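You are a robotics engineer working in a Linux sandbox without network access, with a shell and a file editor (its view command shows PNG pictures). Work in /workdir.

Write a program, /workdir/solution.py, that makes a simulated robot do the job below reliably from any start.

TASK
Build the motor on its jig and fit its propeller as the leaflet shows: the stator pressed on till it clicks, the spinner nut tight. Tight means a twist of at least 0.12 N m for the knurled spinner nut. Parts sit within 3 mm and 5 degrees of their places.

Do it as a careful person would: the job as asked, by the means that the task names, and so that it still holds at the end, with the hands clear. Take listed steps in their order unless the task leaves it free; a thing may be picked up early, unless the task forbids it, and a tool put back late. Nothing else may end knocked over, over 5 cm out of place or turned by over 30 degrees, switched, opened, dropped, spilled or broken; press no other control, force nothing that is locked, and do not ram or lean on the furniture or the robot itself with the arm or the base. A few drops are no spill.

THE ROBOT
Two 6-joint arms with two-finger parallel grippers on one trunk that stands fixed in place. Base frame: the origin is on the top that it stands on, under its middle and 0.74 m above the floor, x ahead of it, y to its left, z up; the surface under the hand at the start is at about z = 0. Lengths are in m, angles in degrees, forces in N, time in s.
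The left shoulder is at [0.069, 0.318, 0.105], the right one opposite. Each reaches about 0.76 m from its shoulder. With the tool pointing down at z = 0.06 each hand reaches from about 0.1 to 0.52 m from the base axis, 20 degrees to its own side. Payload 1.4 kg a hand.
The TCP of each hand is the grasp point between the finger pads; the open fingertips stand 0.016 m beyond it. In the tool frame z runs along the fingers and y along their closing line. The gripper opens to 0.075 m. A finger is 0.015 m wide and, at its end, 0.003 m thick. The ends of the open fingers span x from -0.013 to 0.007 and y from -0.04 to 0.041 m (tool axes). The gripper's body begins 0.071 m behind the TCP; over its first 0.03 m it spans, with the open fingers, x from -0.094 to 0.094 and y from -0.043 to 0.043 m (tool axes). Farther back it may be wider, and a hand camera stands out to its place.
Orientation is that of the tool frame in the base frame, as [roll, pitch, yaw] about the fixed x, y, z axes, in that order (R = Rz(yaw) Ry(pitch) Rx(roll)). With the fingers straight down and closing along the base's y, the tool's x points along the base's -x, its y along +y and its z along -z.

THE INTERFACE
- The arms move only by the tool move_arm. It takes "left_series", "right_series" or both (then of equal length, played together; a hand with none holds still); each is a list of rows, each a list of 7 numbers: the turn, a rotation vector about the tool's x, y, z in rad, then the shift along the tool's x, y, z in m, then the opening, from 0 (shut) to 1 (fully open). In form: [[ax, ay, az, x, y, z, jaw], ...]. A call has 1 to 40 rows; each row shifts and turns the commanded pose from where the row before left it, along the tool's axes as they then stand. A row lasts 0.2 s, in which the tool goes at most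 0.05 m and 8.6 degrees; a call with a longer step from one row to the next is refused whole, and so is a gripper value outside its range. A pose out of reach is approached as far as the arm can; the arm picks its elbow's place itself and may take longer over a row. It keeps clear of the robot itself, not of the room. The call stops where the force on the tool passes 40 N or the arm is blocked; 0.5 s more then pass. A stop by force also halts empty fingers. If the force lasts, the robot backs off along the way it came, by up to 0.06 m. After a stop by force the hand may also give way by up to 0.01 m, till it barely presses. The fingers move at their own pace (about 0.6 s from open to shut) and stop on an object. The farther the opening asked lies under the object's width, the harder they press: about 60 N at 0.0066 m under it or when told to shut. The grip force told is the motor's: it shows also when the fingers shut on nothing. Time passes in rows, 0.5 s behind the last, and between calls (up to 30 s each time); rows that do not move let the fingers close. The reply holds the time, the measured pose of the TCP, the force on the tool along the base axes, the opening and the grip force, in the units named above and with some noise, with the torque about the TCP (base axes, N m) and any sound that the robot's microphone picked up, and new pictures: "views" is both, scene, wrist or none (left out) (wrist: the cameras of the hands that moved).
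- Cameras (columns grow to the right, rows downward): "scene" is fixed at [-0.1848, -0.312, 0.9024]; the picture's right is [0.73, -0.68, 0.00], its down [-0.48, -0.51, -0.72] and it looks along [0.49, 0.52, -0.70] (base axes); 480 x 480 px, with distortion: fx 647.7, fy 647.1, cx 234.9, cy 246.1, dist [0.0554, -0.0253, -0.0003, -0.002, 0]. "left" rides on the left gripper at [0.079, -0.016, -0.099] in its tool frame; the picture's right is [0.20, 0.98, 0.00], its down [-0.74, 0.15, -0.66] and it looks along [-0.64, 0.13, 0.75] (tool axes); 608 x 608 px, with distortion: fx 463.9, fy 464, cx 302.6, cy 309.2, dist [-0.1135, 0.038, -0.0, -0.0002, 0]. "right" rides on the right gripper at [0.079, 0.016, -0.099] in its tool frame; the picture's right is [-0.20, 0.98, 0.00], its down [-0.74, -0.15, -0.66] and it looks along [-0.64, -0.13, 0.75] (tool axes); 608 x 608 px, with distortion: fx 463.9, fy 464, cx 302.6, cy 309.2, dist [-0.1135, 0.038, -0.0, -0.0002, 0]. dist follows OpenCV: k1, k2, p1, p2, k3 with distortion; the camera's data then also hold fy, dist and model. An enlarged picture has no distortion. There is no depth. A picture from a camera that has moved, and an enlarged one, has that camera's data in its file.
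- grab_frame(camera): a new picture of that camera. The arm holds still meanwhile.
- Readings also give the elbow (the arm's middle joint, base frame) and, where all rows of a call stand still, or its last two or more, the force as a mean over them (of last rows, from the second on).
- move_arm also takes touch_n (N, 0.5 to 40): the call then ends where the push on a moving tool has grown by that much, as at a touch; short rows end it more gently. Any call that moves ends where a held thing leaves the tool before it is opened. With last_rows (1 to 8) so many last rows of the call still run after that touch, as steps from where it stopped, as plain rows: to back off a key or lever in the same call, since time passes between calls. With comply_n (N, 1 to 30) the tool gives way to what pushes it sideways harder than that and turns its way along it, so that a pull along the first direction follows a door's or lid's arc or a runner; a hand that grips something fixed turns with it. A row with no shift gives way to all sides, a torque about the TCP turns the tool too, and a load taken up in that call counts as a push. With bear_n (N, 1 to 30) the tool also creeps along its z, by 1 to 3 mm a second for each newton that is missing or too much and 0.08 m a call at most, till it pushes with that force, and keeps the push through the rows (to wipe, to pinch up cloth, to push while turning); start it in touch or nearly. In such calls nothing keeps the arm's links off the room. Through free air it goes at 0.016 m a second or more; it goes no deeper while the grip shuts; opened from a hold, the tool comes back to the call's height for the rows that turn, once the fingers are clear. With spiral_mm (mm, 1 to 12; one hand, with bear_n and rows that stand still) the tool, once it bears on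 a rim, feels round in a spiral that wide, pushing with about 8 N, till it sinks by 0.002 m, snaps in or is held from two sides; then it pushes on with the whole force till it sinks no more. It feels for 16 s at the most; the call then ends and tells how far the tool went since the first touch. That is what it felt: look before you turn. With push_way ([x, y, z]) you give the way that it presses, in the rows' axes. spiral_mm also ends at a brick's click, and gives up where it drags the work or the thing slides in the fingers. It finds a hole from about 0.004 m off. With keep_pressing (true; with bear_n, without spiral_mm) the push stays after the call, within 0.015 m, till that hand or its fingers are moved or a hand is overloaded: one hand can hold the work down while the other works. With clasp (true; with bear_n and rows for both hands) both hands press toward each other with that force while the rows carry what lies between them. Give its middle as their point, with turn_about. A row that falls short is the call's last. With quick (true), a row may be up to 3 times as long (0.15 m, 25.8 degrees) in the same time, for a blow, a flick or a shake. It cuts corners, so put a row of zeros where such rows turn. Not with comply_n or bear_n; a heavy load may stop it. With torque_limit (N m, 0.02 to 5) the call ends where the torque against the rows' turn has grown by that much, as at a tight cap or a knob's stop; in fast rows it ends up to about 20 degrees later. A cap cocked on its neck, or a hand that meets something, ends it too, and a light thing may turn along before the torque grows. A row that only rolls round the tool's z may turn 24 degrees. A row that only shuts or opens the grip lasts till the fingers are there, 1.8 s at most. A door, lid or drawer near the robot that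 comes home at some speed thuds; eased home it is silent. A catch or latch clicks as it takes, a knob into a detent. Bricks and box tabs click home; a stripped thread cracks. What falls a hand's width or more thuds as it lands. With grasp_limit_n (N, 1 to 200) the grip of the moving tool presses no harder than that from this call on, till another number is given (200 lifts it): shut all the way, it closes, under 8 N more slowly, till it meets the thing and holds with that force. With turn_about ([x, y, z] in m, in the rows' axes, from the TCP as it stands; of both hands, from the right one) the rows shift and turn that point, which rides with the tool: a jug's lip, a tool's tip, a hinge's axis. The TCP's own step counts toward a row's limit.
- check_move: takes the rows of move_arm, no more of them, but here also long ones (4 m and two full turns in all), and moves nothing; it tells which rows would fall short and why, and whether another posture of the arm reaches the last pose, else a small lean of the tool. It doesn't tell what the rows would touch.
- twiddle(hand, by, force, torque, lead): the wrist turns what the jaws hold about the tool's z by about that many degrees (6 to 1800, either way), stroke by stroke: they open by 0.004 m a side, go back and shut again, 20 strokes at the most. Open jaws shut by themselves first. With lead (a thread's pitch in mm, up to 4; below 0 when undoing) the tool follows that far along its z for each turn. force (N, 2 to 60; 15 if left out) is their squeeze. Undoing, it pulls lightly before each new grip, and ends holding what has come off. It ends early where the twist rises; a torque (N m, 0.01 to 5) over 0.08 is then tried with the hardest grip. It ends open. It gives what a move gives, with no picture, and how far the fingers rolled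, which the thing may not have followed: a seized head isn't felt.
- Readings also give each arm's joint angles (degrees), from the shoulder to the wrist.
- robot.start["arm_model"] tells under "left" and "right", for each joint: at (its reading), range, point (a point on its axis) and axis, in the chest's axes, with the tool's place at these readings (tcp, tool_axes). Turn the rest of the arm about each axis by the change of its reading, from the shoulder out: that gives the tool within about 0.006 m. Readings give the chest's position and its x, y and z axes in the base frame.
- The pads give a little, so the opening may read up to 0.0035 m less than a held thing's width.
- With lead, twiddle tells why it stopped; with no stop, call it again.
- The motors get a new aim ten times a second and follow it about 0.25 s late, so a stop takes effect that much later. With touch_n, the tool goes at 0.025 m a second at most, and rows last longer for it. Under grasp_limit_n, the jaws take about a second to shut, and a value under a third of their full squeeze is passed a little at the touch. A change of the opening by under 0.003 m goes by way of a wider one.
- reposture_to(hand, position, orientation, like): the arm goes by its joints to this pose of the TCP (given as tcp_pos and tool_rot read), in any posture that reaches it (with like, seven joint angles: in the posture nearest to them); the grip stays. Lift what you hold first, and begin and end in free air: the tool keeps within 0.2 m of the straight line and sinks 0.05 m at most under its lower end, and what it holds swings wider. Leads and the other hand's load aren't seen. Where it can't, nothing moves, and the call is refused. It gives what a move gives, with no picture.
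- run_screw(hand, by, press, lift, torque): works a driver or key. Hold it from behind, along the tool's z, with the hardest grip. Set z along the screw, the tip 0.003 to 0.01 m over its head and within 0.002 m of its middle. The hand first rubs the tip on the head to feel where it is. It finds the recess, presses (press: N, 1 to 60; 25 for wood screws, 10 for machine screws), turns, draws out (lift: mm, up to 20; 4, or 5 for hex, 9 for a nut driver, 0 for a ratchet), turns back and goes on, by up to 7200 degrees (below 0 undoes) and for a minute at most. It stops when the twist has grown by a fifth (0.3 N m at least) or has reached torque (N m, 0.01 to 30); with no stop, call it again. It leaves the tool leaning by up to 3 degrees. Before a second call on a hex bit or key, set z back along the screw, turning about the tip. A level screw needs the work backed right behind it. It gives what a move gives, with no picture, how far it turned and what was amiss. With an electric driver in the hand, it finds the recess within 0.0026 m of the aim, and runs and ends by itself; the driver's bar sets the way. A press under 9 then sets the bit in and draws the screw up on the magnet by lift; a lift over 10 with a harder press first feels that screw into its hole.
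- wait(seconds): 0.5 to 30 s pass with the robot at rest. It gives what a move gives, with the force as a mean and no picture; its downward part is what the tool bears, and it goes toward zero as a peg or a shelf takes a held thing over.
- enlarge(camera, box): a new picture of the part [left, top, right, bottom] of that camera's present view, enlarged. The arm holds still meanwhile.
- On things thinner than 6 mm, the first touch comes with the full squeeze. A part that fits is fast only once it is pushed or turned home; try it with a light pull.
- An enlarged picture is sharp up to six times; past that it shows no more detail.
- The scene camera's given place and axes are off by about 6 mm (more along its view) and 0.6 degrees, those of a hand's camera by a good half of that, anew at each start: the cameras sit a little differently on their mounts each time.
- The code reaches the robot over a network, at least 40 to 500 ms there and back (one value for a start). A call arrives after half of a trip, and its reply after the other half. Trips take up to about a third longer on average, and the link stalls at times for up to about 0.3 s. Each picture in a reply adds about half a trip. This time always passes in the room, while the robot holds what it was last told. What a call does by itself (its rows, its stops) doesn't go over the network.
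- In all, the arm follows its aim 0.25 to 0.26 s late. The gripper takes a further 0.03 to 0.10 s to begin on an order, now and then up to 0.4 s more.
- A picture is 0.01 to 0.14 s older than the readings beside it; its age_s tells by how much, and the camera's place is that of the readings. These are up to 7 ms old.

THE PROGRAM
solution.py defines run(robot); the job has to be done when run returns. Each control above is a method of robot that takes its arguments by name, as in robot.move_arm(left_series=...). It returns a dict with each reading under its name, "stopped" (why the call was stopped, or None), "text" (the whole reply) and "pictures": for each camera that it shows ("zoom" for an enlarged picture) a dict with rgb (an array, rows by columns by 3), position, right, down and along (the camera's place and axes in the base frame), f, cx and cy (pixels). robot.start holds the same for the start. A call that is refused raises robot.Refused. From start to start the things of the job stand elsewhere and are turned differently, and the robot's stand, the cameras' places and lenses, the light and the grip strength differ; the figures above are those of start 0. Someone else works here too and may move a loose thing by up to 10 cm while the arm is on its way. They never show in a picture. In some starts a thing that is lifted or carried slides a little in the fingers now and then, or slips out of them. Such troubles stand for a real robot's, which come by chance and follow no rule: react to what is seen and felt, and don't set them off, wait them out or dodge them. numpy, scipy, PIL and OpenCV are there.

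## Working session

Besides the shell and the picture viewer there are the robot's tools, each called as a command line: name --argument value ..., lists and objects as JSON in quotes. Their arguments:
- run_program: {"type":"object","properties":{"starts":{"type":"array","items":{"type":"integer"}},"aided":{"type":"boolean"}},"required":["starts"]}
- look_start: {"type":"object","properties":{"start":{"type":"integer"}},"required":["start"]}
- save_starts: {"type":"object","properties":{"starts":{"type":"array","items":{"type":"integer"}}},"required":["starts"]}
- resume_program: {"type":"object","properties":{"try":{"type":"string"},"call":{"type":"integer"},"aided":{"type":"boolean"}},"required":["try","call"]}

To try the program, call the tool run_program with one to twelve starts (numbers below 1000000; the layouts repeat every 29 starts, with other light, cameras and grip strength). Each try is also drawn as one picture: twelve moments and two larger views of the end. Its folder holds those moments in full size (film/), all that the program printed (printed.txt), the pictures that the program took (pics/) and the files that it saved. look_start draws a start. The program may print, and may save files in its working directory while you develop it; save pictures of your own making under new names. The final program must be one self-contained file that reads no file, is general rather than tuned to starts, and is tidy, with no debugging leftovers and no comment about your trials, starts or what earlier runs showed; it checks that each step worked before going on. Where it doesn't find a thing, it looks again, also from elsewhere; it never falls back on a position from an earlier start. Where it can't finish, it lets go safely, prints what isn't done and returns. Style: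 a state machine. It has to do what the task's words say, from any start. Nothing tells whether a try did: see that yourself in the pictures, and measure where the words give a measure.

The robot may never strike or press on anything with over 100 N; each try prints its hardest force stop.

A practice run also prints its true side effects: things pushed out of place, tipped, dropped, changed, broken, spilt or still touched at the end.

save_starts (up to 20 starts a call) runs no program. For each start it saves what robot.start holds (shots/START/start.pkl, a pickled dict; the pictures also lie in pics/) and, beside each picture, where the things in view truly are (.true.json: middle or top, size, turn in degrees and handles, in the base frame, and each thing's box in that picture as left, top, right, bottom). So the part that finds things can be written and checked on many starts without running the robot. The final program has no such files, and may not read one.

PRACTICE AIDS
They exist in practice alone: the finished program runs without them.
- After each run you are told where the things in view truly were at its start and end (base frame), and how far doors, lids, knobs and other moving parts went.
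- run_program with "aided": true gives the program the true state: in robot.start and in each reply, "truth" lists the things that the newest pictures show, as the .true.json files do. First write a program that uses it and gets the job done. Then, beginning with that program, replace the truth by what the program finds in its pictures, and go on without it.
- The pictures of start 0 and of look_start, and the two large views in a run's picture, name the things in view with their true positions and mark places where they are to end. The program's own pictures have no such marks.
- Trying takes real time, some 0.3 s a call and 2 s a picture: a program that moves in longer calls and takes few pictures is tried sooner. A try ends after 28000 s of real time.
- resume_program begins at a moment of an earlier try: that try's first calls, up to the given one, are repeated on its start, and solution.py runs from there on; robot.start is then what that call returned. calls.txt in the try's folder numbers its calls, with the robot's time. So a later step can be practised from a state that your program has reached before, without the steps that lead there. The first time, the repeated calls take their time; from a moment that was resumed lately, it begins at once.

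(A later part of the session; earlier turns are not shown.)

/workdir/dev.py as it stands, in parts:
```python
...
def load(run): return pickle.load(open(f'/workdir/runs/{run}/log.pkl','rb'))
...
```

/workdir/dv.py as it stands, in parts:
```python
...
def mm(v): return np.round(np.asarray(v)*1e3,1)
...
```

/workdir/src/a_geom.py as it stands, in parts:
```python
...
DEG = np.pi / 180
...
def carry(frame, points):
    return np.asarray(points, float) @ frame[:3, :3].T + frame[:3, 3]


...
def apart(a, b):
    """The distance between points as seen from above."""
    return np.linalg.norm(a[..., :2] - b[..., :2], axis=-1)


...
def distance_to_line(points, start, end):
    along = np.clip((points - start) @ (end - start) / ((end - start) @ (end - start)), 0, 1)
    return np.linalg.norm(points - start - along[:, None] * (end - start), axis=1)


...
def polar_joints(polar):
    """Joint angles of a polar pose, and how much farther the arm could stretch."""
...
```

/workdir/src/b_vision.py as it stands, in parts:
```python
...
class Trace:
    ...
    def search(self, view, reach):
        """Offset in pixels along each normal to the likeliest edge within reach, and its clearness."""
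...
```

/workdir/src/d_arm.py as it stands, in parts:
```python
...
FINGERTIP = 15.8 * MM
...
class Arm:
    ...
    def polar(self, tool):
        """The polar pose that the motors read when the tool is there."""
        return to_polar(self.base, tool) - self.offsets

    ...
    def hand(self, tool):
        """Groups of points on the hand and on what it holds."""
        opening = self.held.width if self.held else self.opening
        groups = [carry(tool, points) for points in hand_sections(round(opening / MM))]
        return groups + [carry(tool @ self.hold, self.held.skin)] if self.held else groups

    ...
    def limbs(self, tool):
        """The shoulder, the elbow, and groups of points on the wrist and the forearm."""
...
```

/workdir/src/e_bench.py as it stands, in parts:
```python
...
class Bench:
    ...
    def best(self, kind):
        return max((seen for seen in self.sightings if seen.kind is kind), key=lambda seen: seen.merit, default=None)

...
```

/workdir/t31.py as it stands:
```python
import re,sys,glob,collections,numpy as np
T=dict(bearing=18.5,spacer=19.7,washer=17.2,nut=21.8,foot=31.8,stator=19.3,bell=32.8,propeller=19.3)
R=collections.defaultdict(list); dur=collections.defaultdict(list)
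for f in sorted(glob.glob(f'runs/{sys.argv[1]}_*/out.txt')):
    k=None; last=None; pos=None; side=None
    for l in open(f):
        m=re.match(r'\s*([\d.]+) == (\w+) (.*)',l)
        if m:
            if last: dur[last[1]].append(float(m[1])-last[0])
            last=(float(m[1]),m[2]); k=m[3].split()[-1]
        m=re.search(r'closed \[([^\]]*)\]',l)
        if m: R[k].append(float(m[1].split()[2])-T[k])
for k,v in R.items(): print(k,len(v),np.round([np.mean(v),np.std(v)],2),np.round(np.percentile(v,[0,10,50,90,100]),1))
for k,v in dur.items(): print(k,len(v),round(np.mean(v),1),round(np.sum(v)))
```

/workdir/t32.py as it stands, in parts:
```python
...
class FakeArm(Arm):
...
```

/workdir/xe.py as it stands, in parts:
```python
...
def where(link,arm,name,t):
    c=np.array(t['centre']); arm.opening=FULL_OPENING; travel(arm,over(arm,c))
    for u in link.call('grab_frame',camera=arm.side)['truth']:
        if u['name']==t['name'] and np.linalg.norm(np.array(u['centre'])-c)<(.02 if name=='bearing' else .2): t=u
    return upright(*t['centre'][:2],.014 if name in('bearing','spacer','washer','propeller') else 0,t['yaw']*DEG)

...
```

```bash
cd /workdir; cat > t42.py <<'EOF'
exec(open("t32.py").read().rsplit("if __name__",1)[0])
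R=pickle.load(open('runs/027_start15/body.pkl','rb'))
L=FakeArm('left'); L.opening=0.065
for r in R:
    t=r['text']; m=re.search(r'row ([\d, ]+) \(row (\d+): ([^;]*);',t)
    n=len(r['poses'])
    if not m: print(r['az'],r['r'],r['roll'],r['lean'],'ok' if 'every' in t else t[:80]); continue
    rows=[int(x) for x in m.group(1).split(',')]; k=rows[0]-1; p=r['poses'][k]
    G=L.hand(p)
    d=[ (round(apart(g,L.base).min()*1e3), round(g[np.argmin(apart(g,L.base)),2]*1e3)) for g in G]
    print(r['az'],r['r'],r['roll'],r['lean'],'first',rows[0],'of',n,'tipz',round(carry(p,(0,0,FINGERTIP))[2]*1e3),m.group(3)[:40],d, np.round(polar_joints(L.polar(p))[0]/DEG))
EOF
python3 t42.py | grep -v " ok$" | cut -c1-220; python3 t42.py | grep -c " ok$"
```

```text
-80 0.09 0 0 first 12 of 30 tipz 90 the arm would meet the robot's body [(89, 118), (86, 158), (88, 174), (10, 198), (102, 196)] [-80. -31. 132.  80.   0.   0.]
-80 0.115 -60 0 first 19 of 30 tipz 55 the arm would meet the robot's body [(77, 83), (70, 123), (79, 139), (71, 163), (112, 161)] [-96. -29. 139.  71.   0.  44.]
-80 0.115 0 0 first 17 of 30 tipz 65 the arm would meet the robot's body [(112, 93), (110, 133), (113, 149), (15, 173), (127, 171)] [-80. -25. 134.  71.   0.   0.]
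-80 0.115 60 0 first 19 of 30 tipz 55 the arm would meet the robot's body [(77, 83), (70, 123), (79, 139), (71, 163), (112, 161)] [-64. -29. 139.  71.   0. -44.]
-80 0.14 -90 0 first 19 of 30 tipz 55 the arm would meet the robot's body [(99, 83), (92, 123), (97, 139), (126, 173), (116, 161)] [-97. -28. 138.  70.   0.  73.]
-80 0.14 -60 0 first 19 of 30 tipz 55 the arm would meet the robot's body [(102, 83), (94, 123), (104, 139), (91, 163), (135, 161)] [-93. -23. 135.  68.   0.  47.]
-80 0.14 0 0 first 21 of 30 tipz 45 the arm would meet the robot's body [(136, 73), (134, 113), (138, 129), (40, 153), (152, 151)] [-80. -18. 134.  64.   0.   0.]
-80 0.14 60 0 first 19 of 30 tipz 55 the arm would meet the robot's body [(102, 83), (94, 123), (104, 139), (91, 163), (135, 161)] [-67. -23. 135.  68.   0. -47.]
-80 0.14 90 0 first 19 of 30 tipz 55 the arm would meet the robot's body [(99, 83), (92, 123), (97, 139), (126, 173), (116, 161)] [-63. -28. 138.  70.   0. -73.]
0 0.09 -60 -12 first 12 of 30 tipz 90 the arm would meet the robot's body [(57, 105), (57, 139), (70, 172), (48, 210), (107, 188)] [-28. -25. 131.  84.   6.  31.]
0 0.09 -60 -24 first 12 of 28 tipz 80 the arm would meet the robot's body [(58, 82), (62, 108), (85, 157), (48, 219), (124, 165)] [-34. -13. 132.  83.  10.  24.]
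0 0.09 -30 -12 first 15 of 30 tipz 75 the arm would meet the robot's body [(73, 76), (76, 104), (93, 157), (15, 201), (120, 176)] [-14. -20. 132.  79.   3.  15.]
0 0.09 -30 -24 first 17 of 28 tipz 55 the arm would meet the robot's body [(73, 57), (82, 83), (110, 132), (34, 194), (139, 147)] [-17.  -6. 132.  77.   5.  12.]
0 0.09 0 0 first 12 of 30 tipz 90 the arm would meet the robot's body [(89, 118), (86, 158), (88, 174), (10, 198), (102, 196)] [  0. -31. 132.  80.   0.   0.]
0 0.09 0 -12 first 15 of 30 tipz 75 the arm would meet the robot's body [(90, 76), (94, 104), (105, 157), (15, 201), (124, 176)] [  0. -18. 131.  79.   0.   0.]
0 0.09 0 -24 first 19 of 28 tipz 45 the arm would meet the robot's body [(90, 47), (100, 73), (122, 122), (42, 184), (144, 137)] [  0.  -3. 132.  75.   0.   0.]
0 0.09 60 -12 first 12 of 30 tipz 90 the arm would meet the robot's body [(57, 105), (57, 139), (70, 172), (48, 210), (107, 188)] [ 28. -25. 131.  84.  -6. -31.]
0 0.09 60 -24 first 12 of 28 tipz 80 the arm would meet the robot's body [(58, 82), (62, 108), (85, 157), (48, 219), (124, 165)] [ 34. -13. 132.  83. -10. -24.]
0 0.115 -90 -12 first 16 of 30 tipz 70 the arm would meet the robot's body [(74, 99), (67, 138), (74, 152), (94, 218), (100, 168)] [-35. -27. 137.  77.  10.  54.]
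0 0.115 -90 -24 first 16 of 30 tipz 70 the arm would meet the robot's body [(74, 98), (69, 136), (79, 147), (85, 223), (111, 155)] [-45. -17. 137.  78.  17.  43.]
0 0.115 -60 0 first 19 of 30 tipz 55 the arm would meet the robot's body [(77, 83), (70, 123), (79, 139), (71, 163), (112, 161)] [-16. -29. 139.  71.   0.  44.]
0 0.115 -30 0 first 17 of 30 tipz 65 the arm would meet the robot's body [(94, 93), (90, 133), (99, 149), (28, 173), (126, 171)] [ -8. -26. 135.  72.   0.  22.]
0 0.115 -30 -12 first 22 of 30 tipz 40 the arm would meet the robot's body [(96, 41), (99, 69), (116, 122), (37, 166), (145, 141)] [-12. -12. 135.  69.   4.  17.]
0 0.115 -30 -24 first 28 of 29 tipz 5 the arm would meet the robot's body [(96, 7), (105, 33), (133, 82), (59, 144), (164, 97)] [-15.   5. 134.  64.   6.  14.]
0 0.115 0 0 first 17 of 30 tipz 65 the arm would meet the robot's body [(112, 93), (110, 133), (113, 149), (15, 173), (127, 171)] [  0. -25. 134.  71.   0.   0.]
0 0.115 0 -12 first 22 of 30 tipz 40 the arm would meet the robot's body [(114, 41), (118, 69), (130, 122), (40, 166), (149, 141)] [  0. -10. 133.  69.   0.   0.]
0 0.115 60 0 first 18 of 30 tipz 60 the arm would meet the robot's body [(77, 88), (70, 128), (79, 144), (71, 168), (112, 166)] [ 16. -29. 137.  72.   0. -44.]
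0 0.115 90 -12 first 16 of 30 tipz 70 the arm would meet the robot's body [(74, 99), (67, 138), (74, 152), (94, 218), (100, 168)] [ 35. -27. 137.  77. -10. -54.]
0 0.115 90 -24 first 16 of 30 tipz 70 the arm would meet the robot's body [(74, 98), (69, 136), (79, 147), (85, 223), (111, 155)] [ 45. -17. 137.  78. -17. -43.]
0 0.14 -30 0 first 22 of 30 tipz 40 the arm would meet the robot's body [(117, 68), (113, 108), (122, 124), (45, 148), (151, 146)] [ -7. -19. 136.  63.   0.  23.]
0 0.14 -30 -12 first 30 of 30 tipz 0 the arm would meet the robot's body [(120, 1), (123, 29), (139, 82), (61, 126), (170, 101)] [-11.  -2. 136.  57.   4.  19.]
0 0.14 0 0 first 21 of 30 tipz 45 the arm would meet the robot's body [(136, 73), (134, 113), (138, 129), (40, 153), (152, 151)] [  0. -18. 134.  64.   0.   0.]
45 0.09 -60 -12 first 12 of 30 tipz 90 the arm would meet the robot's body [(57, 105), (57, 139), (70, 172), (48, 210), (107, 188)] [ 17. -25. 131.  84.   6.  31.]
45 0.09 -60 -24 first 12 of 28 tipz 80 the arm would meet the robot's body [(58, 82), (62, 108), (85, 157), (48, 219), (124, 165)] [ 11. -13. 132.  83.  10.  24.]
45 0.09 -30 -12 first 15 of 30 tipz 75 the arm would meet the robot's body [(73, 76), (76, 104), (93, 157), (15, 201), (120, 176)] [ 31. -20. 132.  79.   3.  15.]
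45 0.09 -30 -24 first 17 of 28 tipz 55 the arm would meet the robot's body [(73, 57), (82, 83), (110, 132), (34, 194), (139, 147)] [ 28.  -6. 132.  77.   5.  12.]
45 0.09 0 0 first 12 of 30 tipz 90 the arm would meet the robot's body [(89, 118), (86, 158), (88, 174), (10, 198), (102, 196)] [ 45. -31. 132.  80.   0.   0.]
45 0.09 0 -12 first 14 of 30 tipz 80 the arm would meet the robot's body [(90, 81), (94, 109), (105, 162), (15, 206), (124, 181)] [ 45. -18. 130.  80.   0.   0.]
45 0.09 0 -24 first 17 of 28 tipz 55 the arm would meet the robot's body [(90, 57), (100, 83), (122, 132), (42, 194), (144, 147)] [ 45.  -4. 130.  78.  -0.   0.]
45 0.09 30 -12 first 19 of 30 tipz 55 the arm would meet the robot's body [(73, 56), (76, 84), (93, 137), (15, 181), (120, 156)] [ 59. -19. 136.  74.  -3. -15.]
45 0.09 30 -24 first 17 of 28 tipz 55 the arm would meet the robot's body [(73, 57), (82, 83), (110, 132), (34, 194), (139, 147)] [ 62.  -6. 132.  77.  -5. -12.]
45 0.09 60 -12 first 12 of 30 tipz 90 the arm would meet the robot's body [(57, 105), (57, 139), (70, 172), (48, 210), (107, 188)] [ 73. -25. 131.  84.  -6. -31.]
45 0.09 60 -24 first 12 of 28 tipz 80 the arm would meet the robot's body [(58, 82), (62, 108), (85, 157), (48, 219), (124, 165)] [ 79. -13. 132.  83. -10. -24.]
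45 0.115 -90 -12 first 16 of 30 tipz 70 the arm would meet the robot's body [(74, 99), (67, 138), (74, 152), (94, 218), (100, 168)] [ 10. -27. 137.  77.  10.  54.]
45 0.115 -90 -24 first 15 of 30 tipz 75 the arm would meet the robot's body [(74, 103), (69, 141), (79, 152), (85, 228), (111, 160)] [  0. -18. 136.  79.  17.  43.]
45 0.115 -60 0 first 18 of 30 tipz 60 the arm would meet the robot's body [(77, 88), (70, 128), (79, 144), (71, 168), (112, 166)] [ 29. -29. 137.  72.   0.  44.]
45 0.115 -30 0 first 17 of 30 tipz 65 the arm would meet the robot's body [(94, 93), (90, 133), (99, 149), (28, 173), (126, 171)] [ 37. -26. 135.  72.   0.  22.]
45 0.115 -30 -12 first 22 of 30 tipz 40 the arm would meet the robot's body [(96, 41), (99, 69), (116, 122), (37, 166), (145, 141)] [ 33. -12. 135.  69.   4.  17.]
45 0.115 -30 -24 first 28 of 29 tipz 5 the arm would meet the robot's body [(96, 7), (105, 33), (133, 82), (59, 144), (164, 97)] [ 30.   5. 134.  64.   6.  14.]
45 0.115 0 0 first 16 of 30 tipz 70 the arm would meet the robot's body [(112, 98), (110, 138), (113, 154), (15, 178), (127, 176)] [ 45. -25. 133.  72.   0.  -0.]
45 0.115 0 -12 first 22 of 30 tipz 40 the arm would meet the robot's body [(114, 41), (118, 69), (130, 122), (40, 166), (149, 141)] [ 45. -10. 133.  69.  -0.  -0.]
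45 0.115 30 0 first 20 of 30 tipz 50 the arm would meet the robot's body [(94, 78), (90, 118), (99, 134), (28, 158), (126, 156)] [ 53. -26. 138.  68.   0. -22.]
45 0.115 30 -12 first 20 of 30 tipz 50 the arm would meet the robot's body [(96, 51), (99, 79), (116, 132), (37, 176), (145, 151)] [ 57. -13. 133.  71.  -4. -17.]
45 0.115 30 -24 first 19 of 29 tipz 50 the arm would meet the robot's body [(96, 52), (105, 78), (133, 127), (59, 189), (164, 142)] [ 60.   0. 128.  76.  -6. -14.]
45 0.115 60 0 first 18 of 30 tipz 60 the arm would meet the robot's body [(77, 88), (70, 128), (79, 144), (71, 168), (112, 166)] [ 61. -29. 137.  72.   0. -44.]
45 0.115 60 -12 first 19 of 30 tipz 55 the arm would meet the robot's body [(81, 84), (80, 123), (92, 137), (71, 175), (129, 153)] [ 69. -18. 135.  73.  -7. -35.]
45 0.115 60 -24 first 19 of 30 tipz 55 the arm would meet the robot's body [(82, 57), (85, 83), (106, 132), (70, 194), (145, 140)] [ 75.  -6. 132.  75. -12. -28.]
45 0.115 90 -12 first 16 of 30 tipz 70 the arm would meet the robot's body [(74, 99), (67, 138), (74, 152), (94, 218), (100, 168)] [ 80. -27. 137.  77. -10. -54.]
45 0.115 90 -24 first 16 of 30 tipz 70 the arm would meet the robot's body [(74, 98), (69, 136), (79, 147), (85, 223), (111, 155)] [ 90. -17. 137.  78. -17. -43.]
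45 0.14 -30 0 first 22 of 30 tipz 40 the arm would meet the robot's body [(117, 68), (113, 108), (122, 124), (45, 148), (151, 146)] [ 38. -19. 136.  63.   0.  23.]
45 0.14 -30 -12 first 30 of 30 tipz 0 the arm would meet the robot's body [(120, 1), (123, 29), (139, 82), (61, 126), (170, 101)] [ 34.  -2. 136.  57.   4.  19.]
45 0.14 0 0 first 21 of 30 tipz 45 the arm would meet the robot's body [(136, 73), (134, 113), (138, 129), (40, 153), (152, 151)] [ 45. -18. 134.  64.   0.   0.]
45 0.14 90 0 first 27 of 30 tipz 15 the arm would meet the robot's body [(99, 43), (92, 83), (97, 99), (126, 133), (116, 121)] [ 62. -26. 146.  60.   0. -73.]
45 0.14 90 -12 first 25 of 30 tipz 25 the arm would meet the robot's body [(99, 54), (92, 93), (98, 107), (117, 173), (123, 123)] [ 75. -19. 143.  62. -10. -59.]
45 0.14 90 -24 first 23 of 30 tipz 35 the arm would meet the robot's body [(99, 63), (93, 101), (102, 112), (110, 188), (132, 120)] [ 84. -10. 140.  66. -18. -48.]
100 0.09 0 0 first 12 of 30 tipz 90 the arm would meet the robot's body [(89, 118), (86, 158), (88, 174), (10, 198), (102, 196)] [100. -31. 132.  80.  -0.   0.]
100 0.115 -60 0 first 18 of 30 tipz 60 the arm would meet the robot's body [(77, 88), (70, 128), (79, 144), (71, 168), (112, 166)] [ 84. -29. 137.  72.   0.  44.]
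100 0.115 0 0 first 16 of 30 tipz 70 the arm would meet the robot's body [(112, 98), (110, 138), (113, 154), (15, 178), (127, 176)] [100. -25. 133.  72.  -0.   0.]
100 0.115 60 0 first 19 of 30 tipz 55 the arm would meet the robot's body [(77, 83), (70, 123), (79, 139), (71, 163), (112, 161)] [116. -29. 139.  71.  -0. -44.]
100 0.14 -90 0 first 19 of 30 tipz 55 the arm would meet the robot's body [(99, 83), (92, 123), (97, 139), (126, 173), (116, 161)] [ 83. -28. 138.  70.   0.  73.]
100 0.14 -60 0 first 19 of 30 tipz 55 the arm would meet the robot's body [(102, 83), (94, 123), (104, 139), (91, 163), (135, 161)] [ 87. -23. 135.  68.   0.  47.]
100 0.14 0 0 first 21 of 30 tipz 45 the arm would meet the robot's body [(136, 73), (134, 113), (138, 129), (40, 153), (152, 151)] [100. -18. 134.  64.  -0.   0.]
100 0.14 60 0 first 20 of 30 tipz 50 the arm would meet the robot's body [(102, 78), (94, 118), (104, 134), (91, 158), (135, 156)] [113. -23. 136.  67.  -0. -47.]
100 0.14 90 0 first 19 of 30 tipz 55 the arm would meet the robot's body [(99, 83), (92, 123), (97, 139), (126, 173), (116, 161)] [117. -28. 138.  70.  -0. -73.]
98
```

```bash
cd /workdir; cat > t43.py <<'EOF'
exec(open("t32.py").read().rsplit("if __name__",1)[0])
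R=pickle.load(open('runs/027_start15/body.pkl','rb'))
L=FakeArm('left'); L.opening=0.065
P=[];Y=[];M=[]
for r in R:
    m=re.search(r'row ([\d, ]+) \(row (\d+): ([^;]*);',r['text'])
    first=int(m.group(2))-1 if m else 99
    for k in range(11,len(r['poses'])):
        if k<=first: P.append(r['poses'][k]); Y.append(k==first); M.append((r['az'],r['r'],r['roll'],r['lean'],k))
Y=np.array(Y); H=[L.hand(p) for p in P]
print(len(P),Y.sum())
res=[]
for top in (0.07,0.085,0.105,0.125,0.14,0.16):
  for wy in (0,0.02,0.04):
    d=np.array([min(distance_to_line(np.vstack(h),L.base*(1,1,0)+(0,s*wy,0),L.base*(1,1,0)+(0,s*wy,top)).min() for s in (-1,0,1)) for h in H])
    for q in (100,90):
        thr=np.percentile(d[Y],q)
        res.append(((d[~Y]<=thr).sum(),top,wy,q,round(thr*1e3)))
for r in sorted(res,key=lambda r:(r[3],r[0])): print(r)
EOF
python3 t43.py
```

```text
2360 74
(np.int64(492), 0.105, 0.02, 90, 78)
(np.int64(554), 0.105, 0.04, 90, 72)
(np.int64(586), 0.14, 0.04, 90, 63)
(np.int64(618), 0.125, 0.02, 90, 74)
(np.int64(634), 0.125, 0.04, 90, 68)
(np.int64(638), 0.085, 0.02, 90, 87)
(np.int64(665), 0.16, 0.04, 90, 60)
(np.int64(693), 0.07, 0.02, 90, 92)
(np.int64(717), 0.14, 0.02, 90, 73)
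(np.int64(739), 0.07, 0.04, 90, 86)
(np.int64(756), 0.085, 0.04, 90, 83)
(np.int64(757), 0.085, 0, 90, 97)
(np.int64(770), 0.07, 0, 90, 103)
(np.int64(784), 0.105, 0, 90, 94)
(np.int64(839), 0.16, 0.02, 90, 73)
(np.int64(891), 0.125, 0, 90, 92)
(np.int64(1007), 0.16, 0, 90, 91)
(np.int64(1035), 0.14, 0, 90, 92)
(np.int64(810), 0.105, 0.02, 100, 85)
(np.int64(825), 0.14, 0.04, 100, 69)
(np.int64(840), 0.085, 0, 100, 100)
(np.int64(860), 0.125, 0.02, 100, 81)
(np.int64(924), 0.085, 0.02, 100, 94)
(np.int64(935), 0.125, 0.04, 100, 78)
(np.int64(951), 0.16, 0.04, 100, 68)
(np.int64(960), 0.105, 0, 100, 96)
(np.int64(987), 0.14, 0.02, 100, 81)
(np.int64(1027), 0.085, 0.04, 100, 90)
(np.int64(1035), 0.105, 0.04, 100, 85)
(np.int64(1072), 0.125, 0, 100, 94)
(np.int64(1094), 0.16, 0.02, 100, 81)
(np.int64(1106), 0.07, 0, 100, 109)
(np.int64(1112), 0.07, 0.02, 100, 104)
(np.int64(1232), 0.14, 0, 100, 94)
(np.int64(1275), 0.16, 0, 100, 93)
(np.int64(1368), 0.07, 0.04, 100, 104)
```

View /workdir/runs/026_start15/film.png

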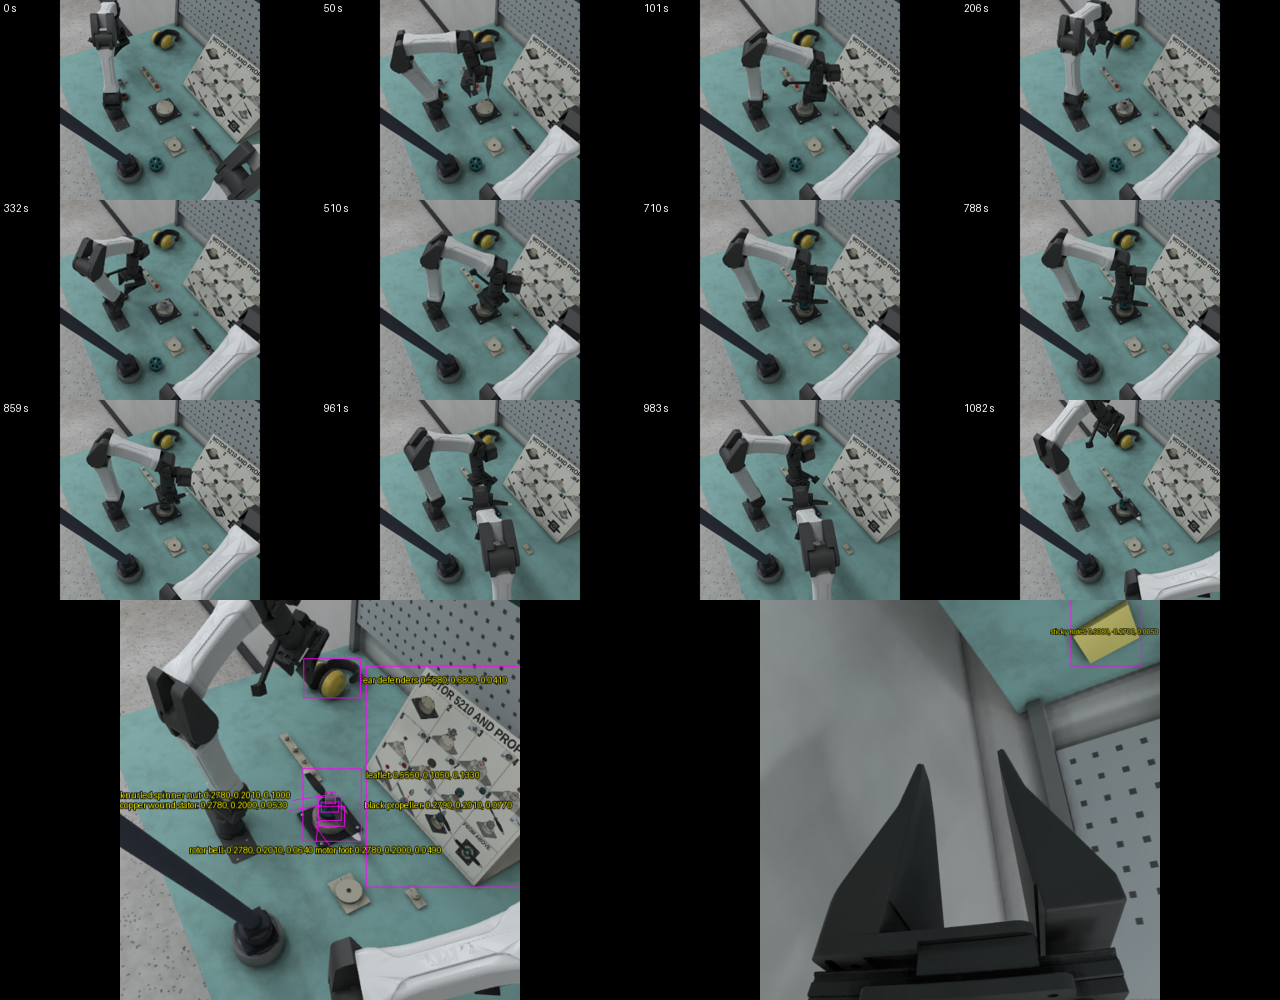

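```bash
cd /workdir; cat > t43.py <<'EOF'
exec(open("t32.py").read().rsplit("if __name__",1)[0])
R=pickle.load(open('runs/027_start15/body.pkl','rb'))
L=FakeArm('left'); L.opening=0.065
P=[];Y=[];M=[]
for r in R:
    m=re.search(r'row ([\d, ]+) \(row (\d+): ([^;]*);',r['text'])
    first=int(m.group(2))-1 if m else 99
    if first<=11: continue
    for k in range(11,len(r['poses'])):
        if k==first or k==min(first,len(r['poses'])+2)-3: P.append(r['poses'][k]); Y.append(k==first); M.append((r['az'],r['r'],r['roll'],r['lean'],k))
Y=np.array(Y); H=np.array([np.vstack(L.hand(p)) for p in P])-L.base*(1,1,0)
U=np.array([distance_to_line(np.vstack(L.hand(p)),*L.limbs(p)[:2]).min() for p in P])
print(len(P),Y.sum(),np.round(np.sort(U[~Y])[:10]*1e3))
def pred(v):
    bx,by,bz,x0,r,top,r2=v
    box=np.maximum(np.maximum(np.abs(H[...,0]-x0)-bx,np.abs(H[...,1])-by),H[...,2]-bz).min(1)
    cyl=np.maximum(np.hypot(H[...,0],H[...,1])-r,H[...,2]-top).min(1)
    return np.minimum(np.minimum(box,cyl),U-r2),box,cyl
rng=np.random.default_rng(0); best=(1e9,None)
lo=np.array([.02,.05,.01,-.02,.03,.1,.02]); hi=np.array([.11,.15,.12,.02,.1,.22,.07])
def loss(v):
    d=pred(v)[0]; return 2*np.clip(d[Y]/.005+.5,0,2).sum()+np.clip(-d[~Y]/.005+.5,0,2).sum()
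for i in range(12000):
    v=rng.uniform(lo,hi) if i<4000 else np.clip(best[1]+rng.normal(0,.004,7)*(rng.random(7)<.5),lo,hi)
    l=loss(v)
    if l<best[0]: best=(l,v)
print(best[0],mm(best[1])); d,box,cyl=pred(best[1])
for k in np.where((d>0)==Y)[0]: print(M[k],Y[k],mm(d[k]),mm(box[k]),mm(cyl[k]),mm(U[k]))
EOF
python3 t43.py
```

```text
221 62 [13. 14. 23. 23. 24. 27. 27. 27. 29. 29.]
63.28275202966444 [ 45.2 116.2  62.5   2.4  67.4 156.2  30.7]
(0, 0.09, -30, -12, 11) False -1.4 27.3 5.2 29.3
(0, 0.09, -30, -24, 13) False -3.9 19.6 5.6 26.8
(0, 0.09, 0, -12, 11) False -0.0 36.5 22.8 30.6
(0, 0.09, 0, -24, 15) False -1.0 36.8 23.1 29.7
(0, 0.09, 30, -12, 29) False -32.1 19.3 -32.1 12.8
(0, 0.09, 30, -24, 27) False -17.0 19.6 -17.0 14.5
(0, 0.115, -90, -12, 12) False -0.7 31.4 -0.7 58.1
(0, 0.115, -90, -24, 15) True 1.6 26.4 1.6 57.7
(0, 0.115, -60, 0, 18) True 2.4 28.1 2.4 52.9
(0, 0.115, -30, 0, 16) True 2.4 40.4 16.6 33.1
(0, 0.115, 30, 0, 29) False -39.9 34.5 -39.9 23.1
(0, 0.115, 30, -12, 29) False -29.9 44.3 -29.9 23.5
(0, 0.115, 30, -24, 28) False -8.5 44.6 -8.5 36.0
(0, 0.115, 60, 0, 17) True 2.4 28.1 2.4 53.5
(0, 0.115, 90, -12, 12) False -0.7 31.4 -0.7 58.1
(0, 0.115, 90, -24, 15) True 1.6 26.4 1.6 57.7
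(0, 0.14, -30, -12, 26) False -6.5 69.3 -6.5 44.9
(0, 0.14, 0, -12, 29) False -2.8 57.5 -2.8 44.7
(0, 0.14, 30, 0, 29) False -22.1 45.3 -22.1 32.4
(0, 0.14, 30, -12, 29) False -6.5 57.5 -6.5 43.6
(45, 0.09, -30, -12, 11) False -1.4 26.1 5.2 29.3
(45, 0.09, -30, -24, 13) False -3.9 7.3 5.6 26.8
(45, 0.09, 30, -12, 15) False -8.0 6.1 5.2 22.6
(45, 0.09, 30, -24, 13) False -3.9 4.9 5.6 26.8
(45, 0.115, -90, -12, 12) False -0.7 21.1 -0.7 58.1
(45, 0.115, -90, -24, 14) True 1.6 12.1 1.6 58.8
(45, 0.115, -60, 0, 17) True 2.4 17.0 2.4 53.5
(45, 0.115, -30, 0, 16) True 2.4 17.0 16.6 33.1
(45, 0.115, 90, -12, 12) False -0.7 21.1 -0.7 58.1
(45, 0.115, 90, -24, 15) True 1.6 4.9 1.6 57.7
(45, 0.14, -30, -12, 26) False -6.5 36.4 -6.5 44.9
(45, 0.14, 0, -12, 29) False -2.8 20.1 -2.8 44.7
(45, 0.14, 30, 0, 29) False -22.1 5.3 -22.1 32.4
(45, 0.14, 30, -12, 29) False -6.5 5.9 -6.5 43.6
(45, 0.14, 90, 0, 26) True 0.3 0.3 24.7 74.6
(45, 0.14, 90, -12, 21) False -1.3 -1.3 24.2 74.5
```

```bash
cd /workdir; sed -n 438,456p runs/026_start1/out.txt | cut -c1-250; echo ...; sed -n 503,566p runs/026_start1/out.txt | grep -v wedge | cut -c1-250
```

```text
 791.4 == SCREW spinner nut
 791.4    route right 0 stops to [269.8 -93.4 149.6] crowd 0.0 slack 5.2
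 798.2    #228 spinner nut [269.9 -90.9  92.4] tilt [ 0.2 -1. ] yaw 2.4 sup 0.93 moved [-0.   2.4  0.7]
 800.9    #229 spinner nut [269.9 -90.6  92.1] tilt [ 0.4 -1. ] yaw 2.4 sup 0.89 moved [-0.   0.4 -0.2]
 803.8    #230 spinner nut [269.5 -90.4  92.1] tilt [ 0.7 -1.3] yaw 2.4 sup 0.88 moved [-0.4  0.2  0. ]
 806.6    closed [-0.2  0.  21.9] w 20.3 50.8
 815.3    reply right  F [0.5 0.2 8.7] T [-0.11, 0.08, 0.02] roll 95.8
 817.7    nut turned 209.2 False total 155
 817.7    TRUTH nut (-90.0, 0.103) bell (150.0, 0.064) washer (148.0, 0.084) prop (-38.0, 0.077)
 817.7 == SCREW spinner nut
 825.8    #231 spinner nut [269.9 -90.1  91.4] tilt [ 0.2 -0.9] yaw 2.4 sup 0.89 moved [ 0.4  0.2 -0.8]
 827.5    closed [ 0.5 -0.2 23.2] w 20.3 51.0
 836.2    reply right  F [ 1.1 -0.9  7. ] T [-0.07, 0.02, 0.03] roll 96.5
 838.6    nut turned 209.2 False total 364
 838.6    TRUTH nut (61.0, 0.103) bell (147.0, 0.064) washer (145.0, 0.084) prop (-41.0, 0.077)
 838.6 == SCREW spinner nut
 846.7    #232 spinner nut [269.3 -90.   91.2] tilt [ 0.7 -1.3] yaw 2.4 sup 0.87 moved [-0.6  0.2 -0.2]
 848.5    closed [-1.3  0.6 22.2] w 20.5 50.9
 857.1    reply right  F [2.8 0.3 7.6] T [-0.17, 0.09, 0.06] roll 97.1
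...
 974.4    route right 0 stops to [ 303.5 -378.5  287.6] crowd 0.0 slack 2.9
 982.2    route left 0 stops to [256.5 -65.1 142.8] crowd 0.0 slack 4.0
 987.9    #246 jig with the foot [265.9 -95.8   1.7] tilt [-0.1 -0.5] yaw 2.0 sup 0.7 moved [-5.3 -3.7  1.7]
 987.9    #247 rotor bell [265.  -96.3  38.4] tilt [ 0.  -0.5] yaw -73.6 sup 0.74 moved [-0.2 -0.2  0.3]
 987.9    route left 2 stops to [214.5 -30.8  97.9] crowd 0.0 slack 6.4
1004.3    reply left  F [-12.7  18.9  10.8] T [0.12, -0.11, 0.08] roll 9.1
1004.3    TRUTH nut (104.0, 0.1) bell (36.0, 0.064) washer (36.0, 0.085) prop (-150.0, 0.077)
1004.3    route right 0 stops to [274.2 -94.  149.3] crowd 0.0 slack 3.4
1009.3    #248 spinner nut [268.  -93.9  86.7] tilt [-0.8  0.4] yaw 2.3 sup 0.94 moved [-1.8 -1.7 -1. ]
1012.1    #249 spinner nut [267.8 -94.   86.8] tilt [-0.5  0.5] yaw 2.3 sup 0.94 moved [-0.2 -0.1  0.1]
1015.3    #250 spinner nut [268.5 -95.   86.3] tilt [-0.6  0.7] yaw 2.3 sup 0.93 moved [ 0.7 -1.  -0.4]
1018.1    closed [-2.8 -0.3 23.3] w 20.4 51.1
1022.5    reply right stopped in row 6 (right hand): the torque grew by the amount asked; the commanded pose is now the measured one F [-3.2 -0.9 -0.6] T [-0.05, 0.02, -0.04] roll 58.1
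1025.1    nut turned 10.3 True total 1579
1025.1    PROBE 0.06 10.3 True nut (93.0, 0.1) bell (35.0, 0.064) washer (35.0, 0.085) prop (-151.0, 0.077) set()
1030.5    #251 spinner nut [268.2 -93.9  86.4] tilt [-0.3  0.5] yaw 2.3 sup 0.94 moved [-0.3  1.   0. ]
1033.3    closed [-1.3 -0.  23.8] w 20.5 51.1
1036.0    reply right stopped in row 3 (right hand): the torque grew by the amount asked; the commanded pose is now the measured one F [-2.5 -0.8 -1.1] T [-0.06, 0.0, -0.08] roll 50.2
1038.6    nut turned 1.8 True total 1579
1038.6    PROBE 0.1 1.8 True nut (91.0, 0.101) bell (35.0, 0.064) washer (35.0, 0.085) prop (-151.0, 0.077) set()
1042.9    #252 spinner nut [268.  -94.1  86.6] tilt [-0.3  0.1] yaw 2.3 sup 0.93 moved [-0.2 -0.2  0.2]
1045.7    closed [-1.8 -0.1 23.1] w 20.0 51.1
1049.3    reply right stopped in row 4 (right hand): the torque grew by the amount asked; the commanded pose is now the measured one F [-2.6 -0.6 -1.7] T [-0.04, 0.0, 0.0] roll 53.5
1051.9    nut turned 5.3 True total 1579
1051.9    PROBE 0.15 5.3 True nut (86.0, 0.101) bell (34.0, 0.065) washer (34.0, 0.085) prop (-151.0, 0.077) set()
1057.1    #253 spinner nut [268.1 -94.6  86.7] tilt [-0.3 -0.3] yaw 2.3 sup 0.93 moved [ 0.1 -0.5  0.1]
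1059.8    closed [-1.9  0.2 23.5] w 20.4 50.7
1064.7    reply right stopped in row 8 (right hand): the torque grew by the amount asked; the commanded pose is now the measured one F [-1.2 -0.3 -2. ] T [-0.06, -0.01, -0.04] roll 59.1
1067.3    nut turned 11.9 True total 1579
1067.3    PROBE 0.2 11.9 True nut (74.0, 0.101) bell (32.0, 0.065) washer (33.0, 0.085) prop (-153.0, 0.077) set()
1075.4    reply right  F [-1.1 -0.4 -0.5] T [-0.01, -0.01, -0.04] roll 49.9
1076.8    PROBE UNDO 0.05 False 9.9 nut (74.0, 0.101) bell (32.0, 0.064) washer (33.0, 0.085) prop (-153.0, 0.077)
1079.0    route right 0 stops to [272.6 -96.4 148.3] crowd 0.0 slack 4.1
1081.0    #254 spinner nut [268.4 -94.3  87.1] tilt [-0.9 -0.6] yaw 2.3 sup 0.94 moved [0.3 0.3 0.4]
1083.9    #255 spinner nut [267.7 -94.9  86.7] tilt [-0.5 -0.4] yaw 2.3 sup 0.94 moved [-0.7 -0.6 -0.5]
1087.1    #256 spinner nut [268.  -94.8  86.4] tilt [-0.6 -0.4] yaw 2.3 sup 0.92 moved [ 0.3  0.1 -0.2]
1089.9    closed [-2.3  0.1 22.9] w 20.8 50.7
1093.1    reply right stopped in row 3 (right hand): the torque grew by the amount asked; the commanded pose is now the measured one F [-1.7 -0.5 -1.4] T [-0.07, 0.05, -0.03] roll 52.3
1095.8    nut turned 3.9 True total 1579
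1095.8    PROBE 0.26 3.9 True nut (74.0, 0.101) bell (32.0, 0.065) washer (32.0, 0.085) prop (-154.0, 0.077) set()
1101.0    #257 spinner nut [268.1 -94.7  86.7] tilt [-0.5 -0.5] yaw 2.3 sup 0.93 moved [0.1 0.1 0.3]
1103.8    closed [-1.4  0.3 22.9] w 20.7 51.3
1110.2    reply right stopped in row 10 (right hand): the torque grew by the amount asked; the commanded pose is now the measured one F [-1.8 -0.2  0.9] T [-0.02, -0.01, 0.12] roll 65.1
1113.3    nut turned 18.6 True total 1579
1113.3    PROBE 0.33 18.6 True nut (74.0, 0.1) bell (32.0, 0.064) washer (24.0, 0.085) prop (-162.0, 0.077) set()
1119.1    #258 spinner nut [267.9 -93.6  86.3] tilt [-0.9 -0. ] yaw 2.3 sup 0.94 moved [-0.2  1.2 -0.4]
1121.8    closed [-1.9  0.4 23.3] w 20.7 51.3
1129.8    reply right stopped in row 15 (right hand): the torque grew by the amount asked; the commanded pose is now the measured one F [-1.9 -0.9 -0.5] T [-0.01, 0.04, 0.09] roll 73.5
1132.5    nut turned 27.3 True total 1579
1132.5    PROBE 0.42 27.3 True nut (60.0, 0.1) bell (18.0, 0.064) washer (11.0, 0.085) prop (-175.0, 0.077) set()
1138.5    #259 spinner nut [268.2 -93.3  86.6] tilt [-1.2 -0.1] yaw 2.3 sup 0.94 moved [0.3 0.3 0.3]
1141.3    closed [-2.1 -0.4 23.2] w 20.6 51.4
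1147.6    reply right stopped in row 11 (right hand): the torque grew by the amount asked; the commanded pose is now the measured one F [-1.5 -1.  -1.8] T [-0.03, 0.0, 0.18] roll 66.2
1150.2    nut turned 20.3 True total 1579
1150.2    PROBE 0.55 20.3 True nut (44.0, 0.1) bell (1.0, 0.064) washer (0.0, 0.085) prop (174.0, 0.077) set()
```

```bash
cd /workdir; sed -n 550,612p runs/026_start15/out.txt | grep -v wedge | cut -c1-250; python3 t31.py 026 | tail -30
```

```text
 885.1    route left 0 stops to [313.2 389.  294.3] crowd 0.0 slack 2.9
 890.6    route right 0 stops to [262.9 150.6 125.5] crowd 0.0 slack 4.6
 895.3    #245 jig with the foot [282.4 200.1   1.6] tilt [-0.1  0. ] yaw -1.1 sup 0.61 moved [-2.4  1.2  1.7]
 895.3    #246 rotor bell [282.4 200.6  37.7] tilt [0.6 0.4] yaw -3.2 sup 0.7 moved [-0.1  0.9 -0.3]
 895.3    route right 0 stops to [235.7 131.6  97.9] crowd 0.0 slack 29.2
 907.8    reply right  F [-12.  -19.5  10.6] T [0.07, -0.11, -0.33] roll 7.5
 907.8    TRUTH nut (-63.0, 0.1) bell (-15.0, 0.064) washer (-37.0, 0.085) prop (143.0, 0.077)
 907.8    route left 0 stops to [283.7 203.4 147.1] crowd 0.0 slack 3.1
 912.3    #247 spinner nut [282.2 198.9  84.7] tilt [-1.7  1.3] yaw -0.8 sup 0.86 moved [-1.7  0.4 -3.3]
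 914.3    #248 spinner nut [282.3 199.3  87.4] tilt [ 0.1 -1.5] yaw -0.8 sup 0.92 moved [0.1 0.4 2.7]
 917.5    #249 spinner nut [281.9 199.2  86.5] tilt [ 0.1 -1.4] yaw -0.8 sup 0.91 moved [-0.4 -0.1 -0.9]
 919.6    closed [-3.5  1.  23.4] w 20.0 60.4
 921.9    reply left stopped in row 3 (left hand): the torque grew by the amount asked; the commanded pose is now the measured one F [ 2.6 -0.8  1.4] T [0.03, -0.03, 0.0] roll 88.6
 924.5    nut turned 3.2 True total 1579
 924.5    PROBE 0.06 3.2 True nut (-66.0, 0.1) bell (-15.0, 0.064) washer (-37.0, 0.085) prop (143.0, 0.077) set()
 929.6    #250 spinner nut [281.5 198.5  86.6] tilt [ 0.3 -1.3] yaw -0.8 sup 0.91 moved [-0.4 -0.7  0.1]
 931.9    closed [-1.4  0.5 21.8] w 19.7 60.2
 934.3    reply left stopped in row 3 (left hand): the torque grew by the amount asked; the commanded pose is now the measured one F [0.9 0.2 1. ] T [0.0, 0.01, -0.01] roll 88.9
 937.0    nut turned 3.8 True total 1579
 937.0    PROBE 0.1 3.8 True nut (-70.0, 0.1) bell (-15.0, 0.064) washer (-37.0, 0.085) prop (143.0, 0.077) set()
 940.5    #251 spinner nut [281.6 198.3  86.6] tilt [ 0.2 -1.4] yaw -0.8 sup 0.89 moved [ 0.1 -0.2  0. ]
 942.7    closed [-2.1  0.3 23.4] w 20.1 59.9
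 945.9    reply left stopped in row 4 (left hand): the torque grew by the amount asked; the commanded pose is now the measured one F [ 2.1 -0.3  2.1] T [0.02, -0.01, 0.0] roll 86.8
 948.6    nut turned 5.4 True total 1579
 948.6    PROBE 0.15 5.4 True nut (-75.0, 0.1) bell (-15.0, 0.064) washer (-37.0, 0.085) prop (143.0, 0.077) set()
 952.0    #252 spinner nut [281.6 198.6  86.4] tilt [-0.  -1.2] yaw -0.8 sup 0.9 moved [-0.1  0.3 -0.2]
 954.1    closed [-3.6 -0.9 23.1] w 20.2 60.1
 957.9    reply left stopped in row 6 (left hand): the torque grew by the amount asked; the commanded pose is now the measured one F [ 1.8 -0.1  0.3] T [0.05, 0.03, -0.04] roll 84.4
 960.5    nut turned 7.3 True total 1579
 960.5    PROBE 0.2 7.3 True nut (-82.0, 0.1) bell (-16.0, 0.064) washer (-38.0, 0.085) prop (142.0, 0.077) set()
 964.2    reply left stopped in row 3 (left hand): the torque grew by the amount asked; the commanded pose is now the measured one F [-1.8 -0.5 -0.5] T [0.05, 0.02, 0.05] roll 84.8
 965.4    PROBE UNDO 0.05 True 0.3 nut (-81.0, 0.1) bell (-15.0, 0.064) washer (-38.0, 0.085) prop (142.0, 0.077)
 969.0    reply left stopped in row 3 (left hand): the torque grew by the amount asked; the commanded pose is now the measured one F [-1.   0.4 -0.7] T [-0.05, 0.0, 0.0] roll 85.1
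 970.2    PROBE UNDO 0.1 True 0.2 nut (-81.0, 0.101) bell (-15.0, 0.064) washer (-38.0, 0.085) prop (142.0, 0.077)
 973.8    reply left stopped in row 3 (left hand): the torque grew by the amount asked; the commanded pose is now the measured one F [0.6 1.7 0.5] T [-0.04, 0.02, -0.01] roll 85.9
 975.0    PROBE UNDO 0.15 True 0.6 nut (-81.0, 0.101) bell (-15.0, 0.064) washer (-37.0, 0.085) prop (143.0, 0.077)
 981.9    reply left  F [ 3.7  0.1 -1.9] T [-0.09, -0.02, -0.18] roll 95.5
 983.0    PROBE UNDO 0.2 False 8.8 nut (-72.0, 0.101) bell (-13.0, 0.064) washer (-35.0, 0.085) prop (145.0, 0.077)
 991.0    #253 spinner nut [281.3 198.6  86.5] tilt [ 0.1 -1.2] yaw -0.8 sup 0.9 moved [-0.3  0.   0.1]
 993.2    closed [-1.6  0.1 22.1] w 20.2 59.4
1000.6    reply left stopped in row 16 (left hand): the torque grew by the amount asked; the commanded pose is now the measured one F [ 2.  -0.1  1.8] T [-0.02, 0.01, -0.07] roll 61.9
1003.2    nut turned 31.3 True total 1579
1003.2    PROBE 0.26 31.3 True nut (-103.0, 0.1) bell (-32.0, 0.064) washer (-55.0, 0.085) prop (125.0, 0.077) set()
1007.2    #254 spinner nut [282.  199.5  86.7] tilt [ 0.2 -1.5] yaw -0.8 sup 0.89 moved [0.6 0.9 0.2]
1009.4    closed [-3.  -0.6 22.3] w 20.1 59.9
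1018.7    reply left  F [-1.   0.7  3.3] T [0.11, 0.02, 0.02] roll 52.0
1020.7    nut turned 39.7 False total 1579
1020.7    PROBE 0.33 39.7 False nut (-144.0, 0.1) bell (-73.0, 0.064) washer (-68.0, 0.085) prop (112.0, 0.077) set()
1023.1    #255 spinner nut [282.2 199.9  86.9] tilt [ 0.1 -1. ] yaw -0.8 sup 0.92 moved [0.3 0.4 0.1]
1024.5    closed [-4.2 -0.5 23.2] w 20.5 59.7
1034.2    reply left  F [-1.3  2.5  4. ] T [0.06, 0.05, 0.13] roll 54.7
1036.4    nut turned 33.3 False total 1579
1036.4    PROBE 0.33 33.3 False nut (-177.0, 0.1) bell (-106.0, 0.064) washer (-65.0, 0.085) prop (115.0, 0.077) set()
1036.4 == ALIGN spinner nut
1039.2    route right 2 stops to [ 307.4 -391.7  289.8] crowd 0.0 slack 2.9
foot 3 [0.87 0.24] [0.7 0.7 0.7 1.1 1.2]
bearing 8 [0.09 0.37] [-0.6 -0.4  0.2  0.5  0.5]
spacer 4 [0.18 0.33] [-0.3 -0.2  0.2  0.5  0.6]
stator 4 [1.32 0.5 ] [0.5 0.8 1.5 1.7 1.8]
bell 3 [0.57 0.52] [0.1 0.1 0.3 1.1 1.3]
propeller 3 [1.57 0.52] [1.1 1.1 1.3 2.1 2.3]
washer 3 [-0.47  0.05] [-0.5 -0.5 -0.5 -0.4 -0.4]
nut 35 [0.78 0.72] [-0.7 -0.2  0.8  1.6  2. ]
WAKE 3 16.0 48
SCOUT 9 3.3 30
GAUGE 3 43.8 131
SURVEY 14 8.6 120
FIND 64 1.7 110
INSPECT 46 6.8 313
GRASP 37 15.2 562
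FIT 26 30.1 781
CHECK 26 2.6 67
RELAY 4 20.3 81
SCREW 16 20.2 324
BRACE 2 192.8 386
ALIGN 2 39.9 80
RECOVER 7 3.4 24
```

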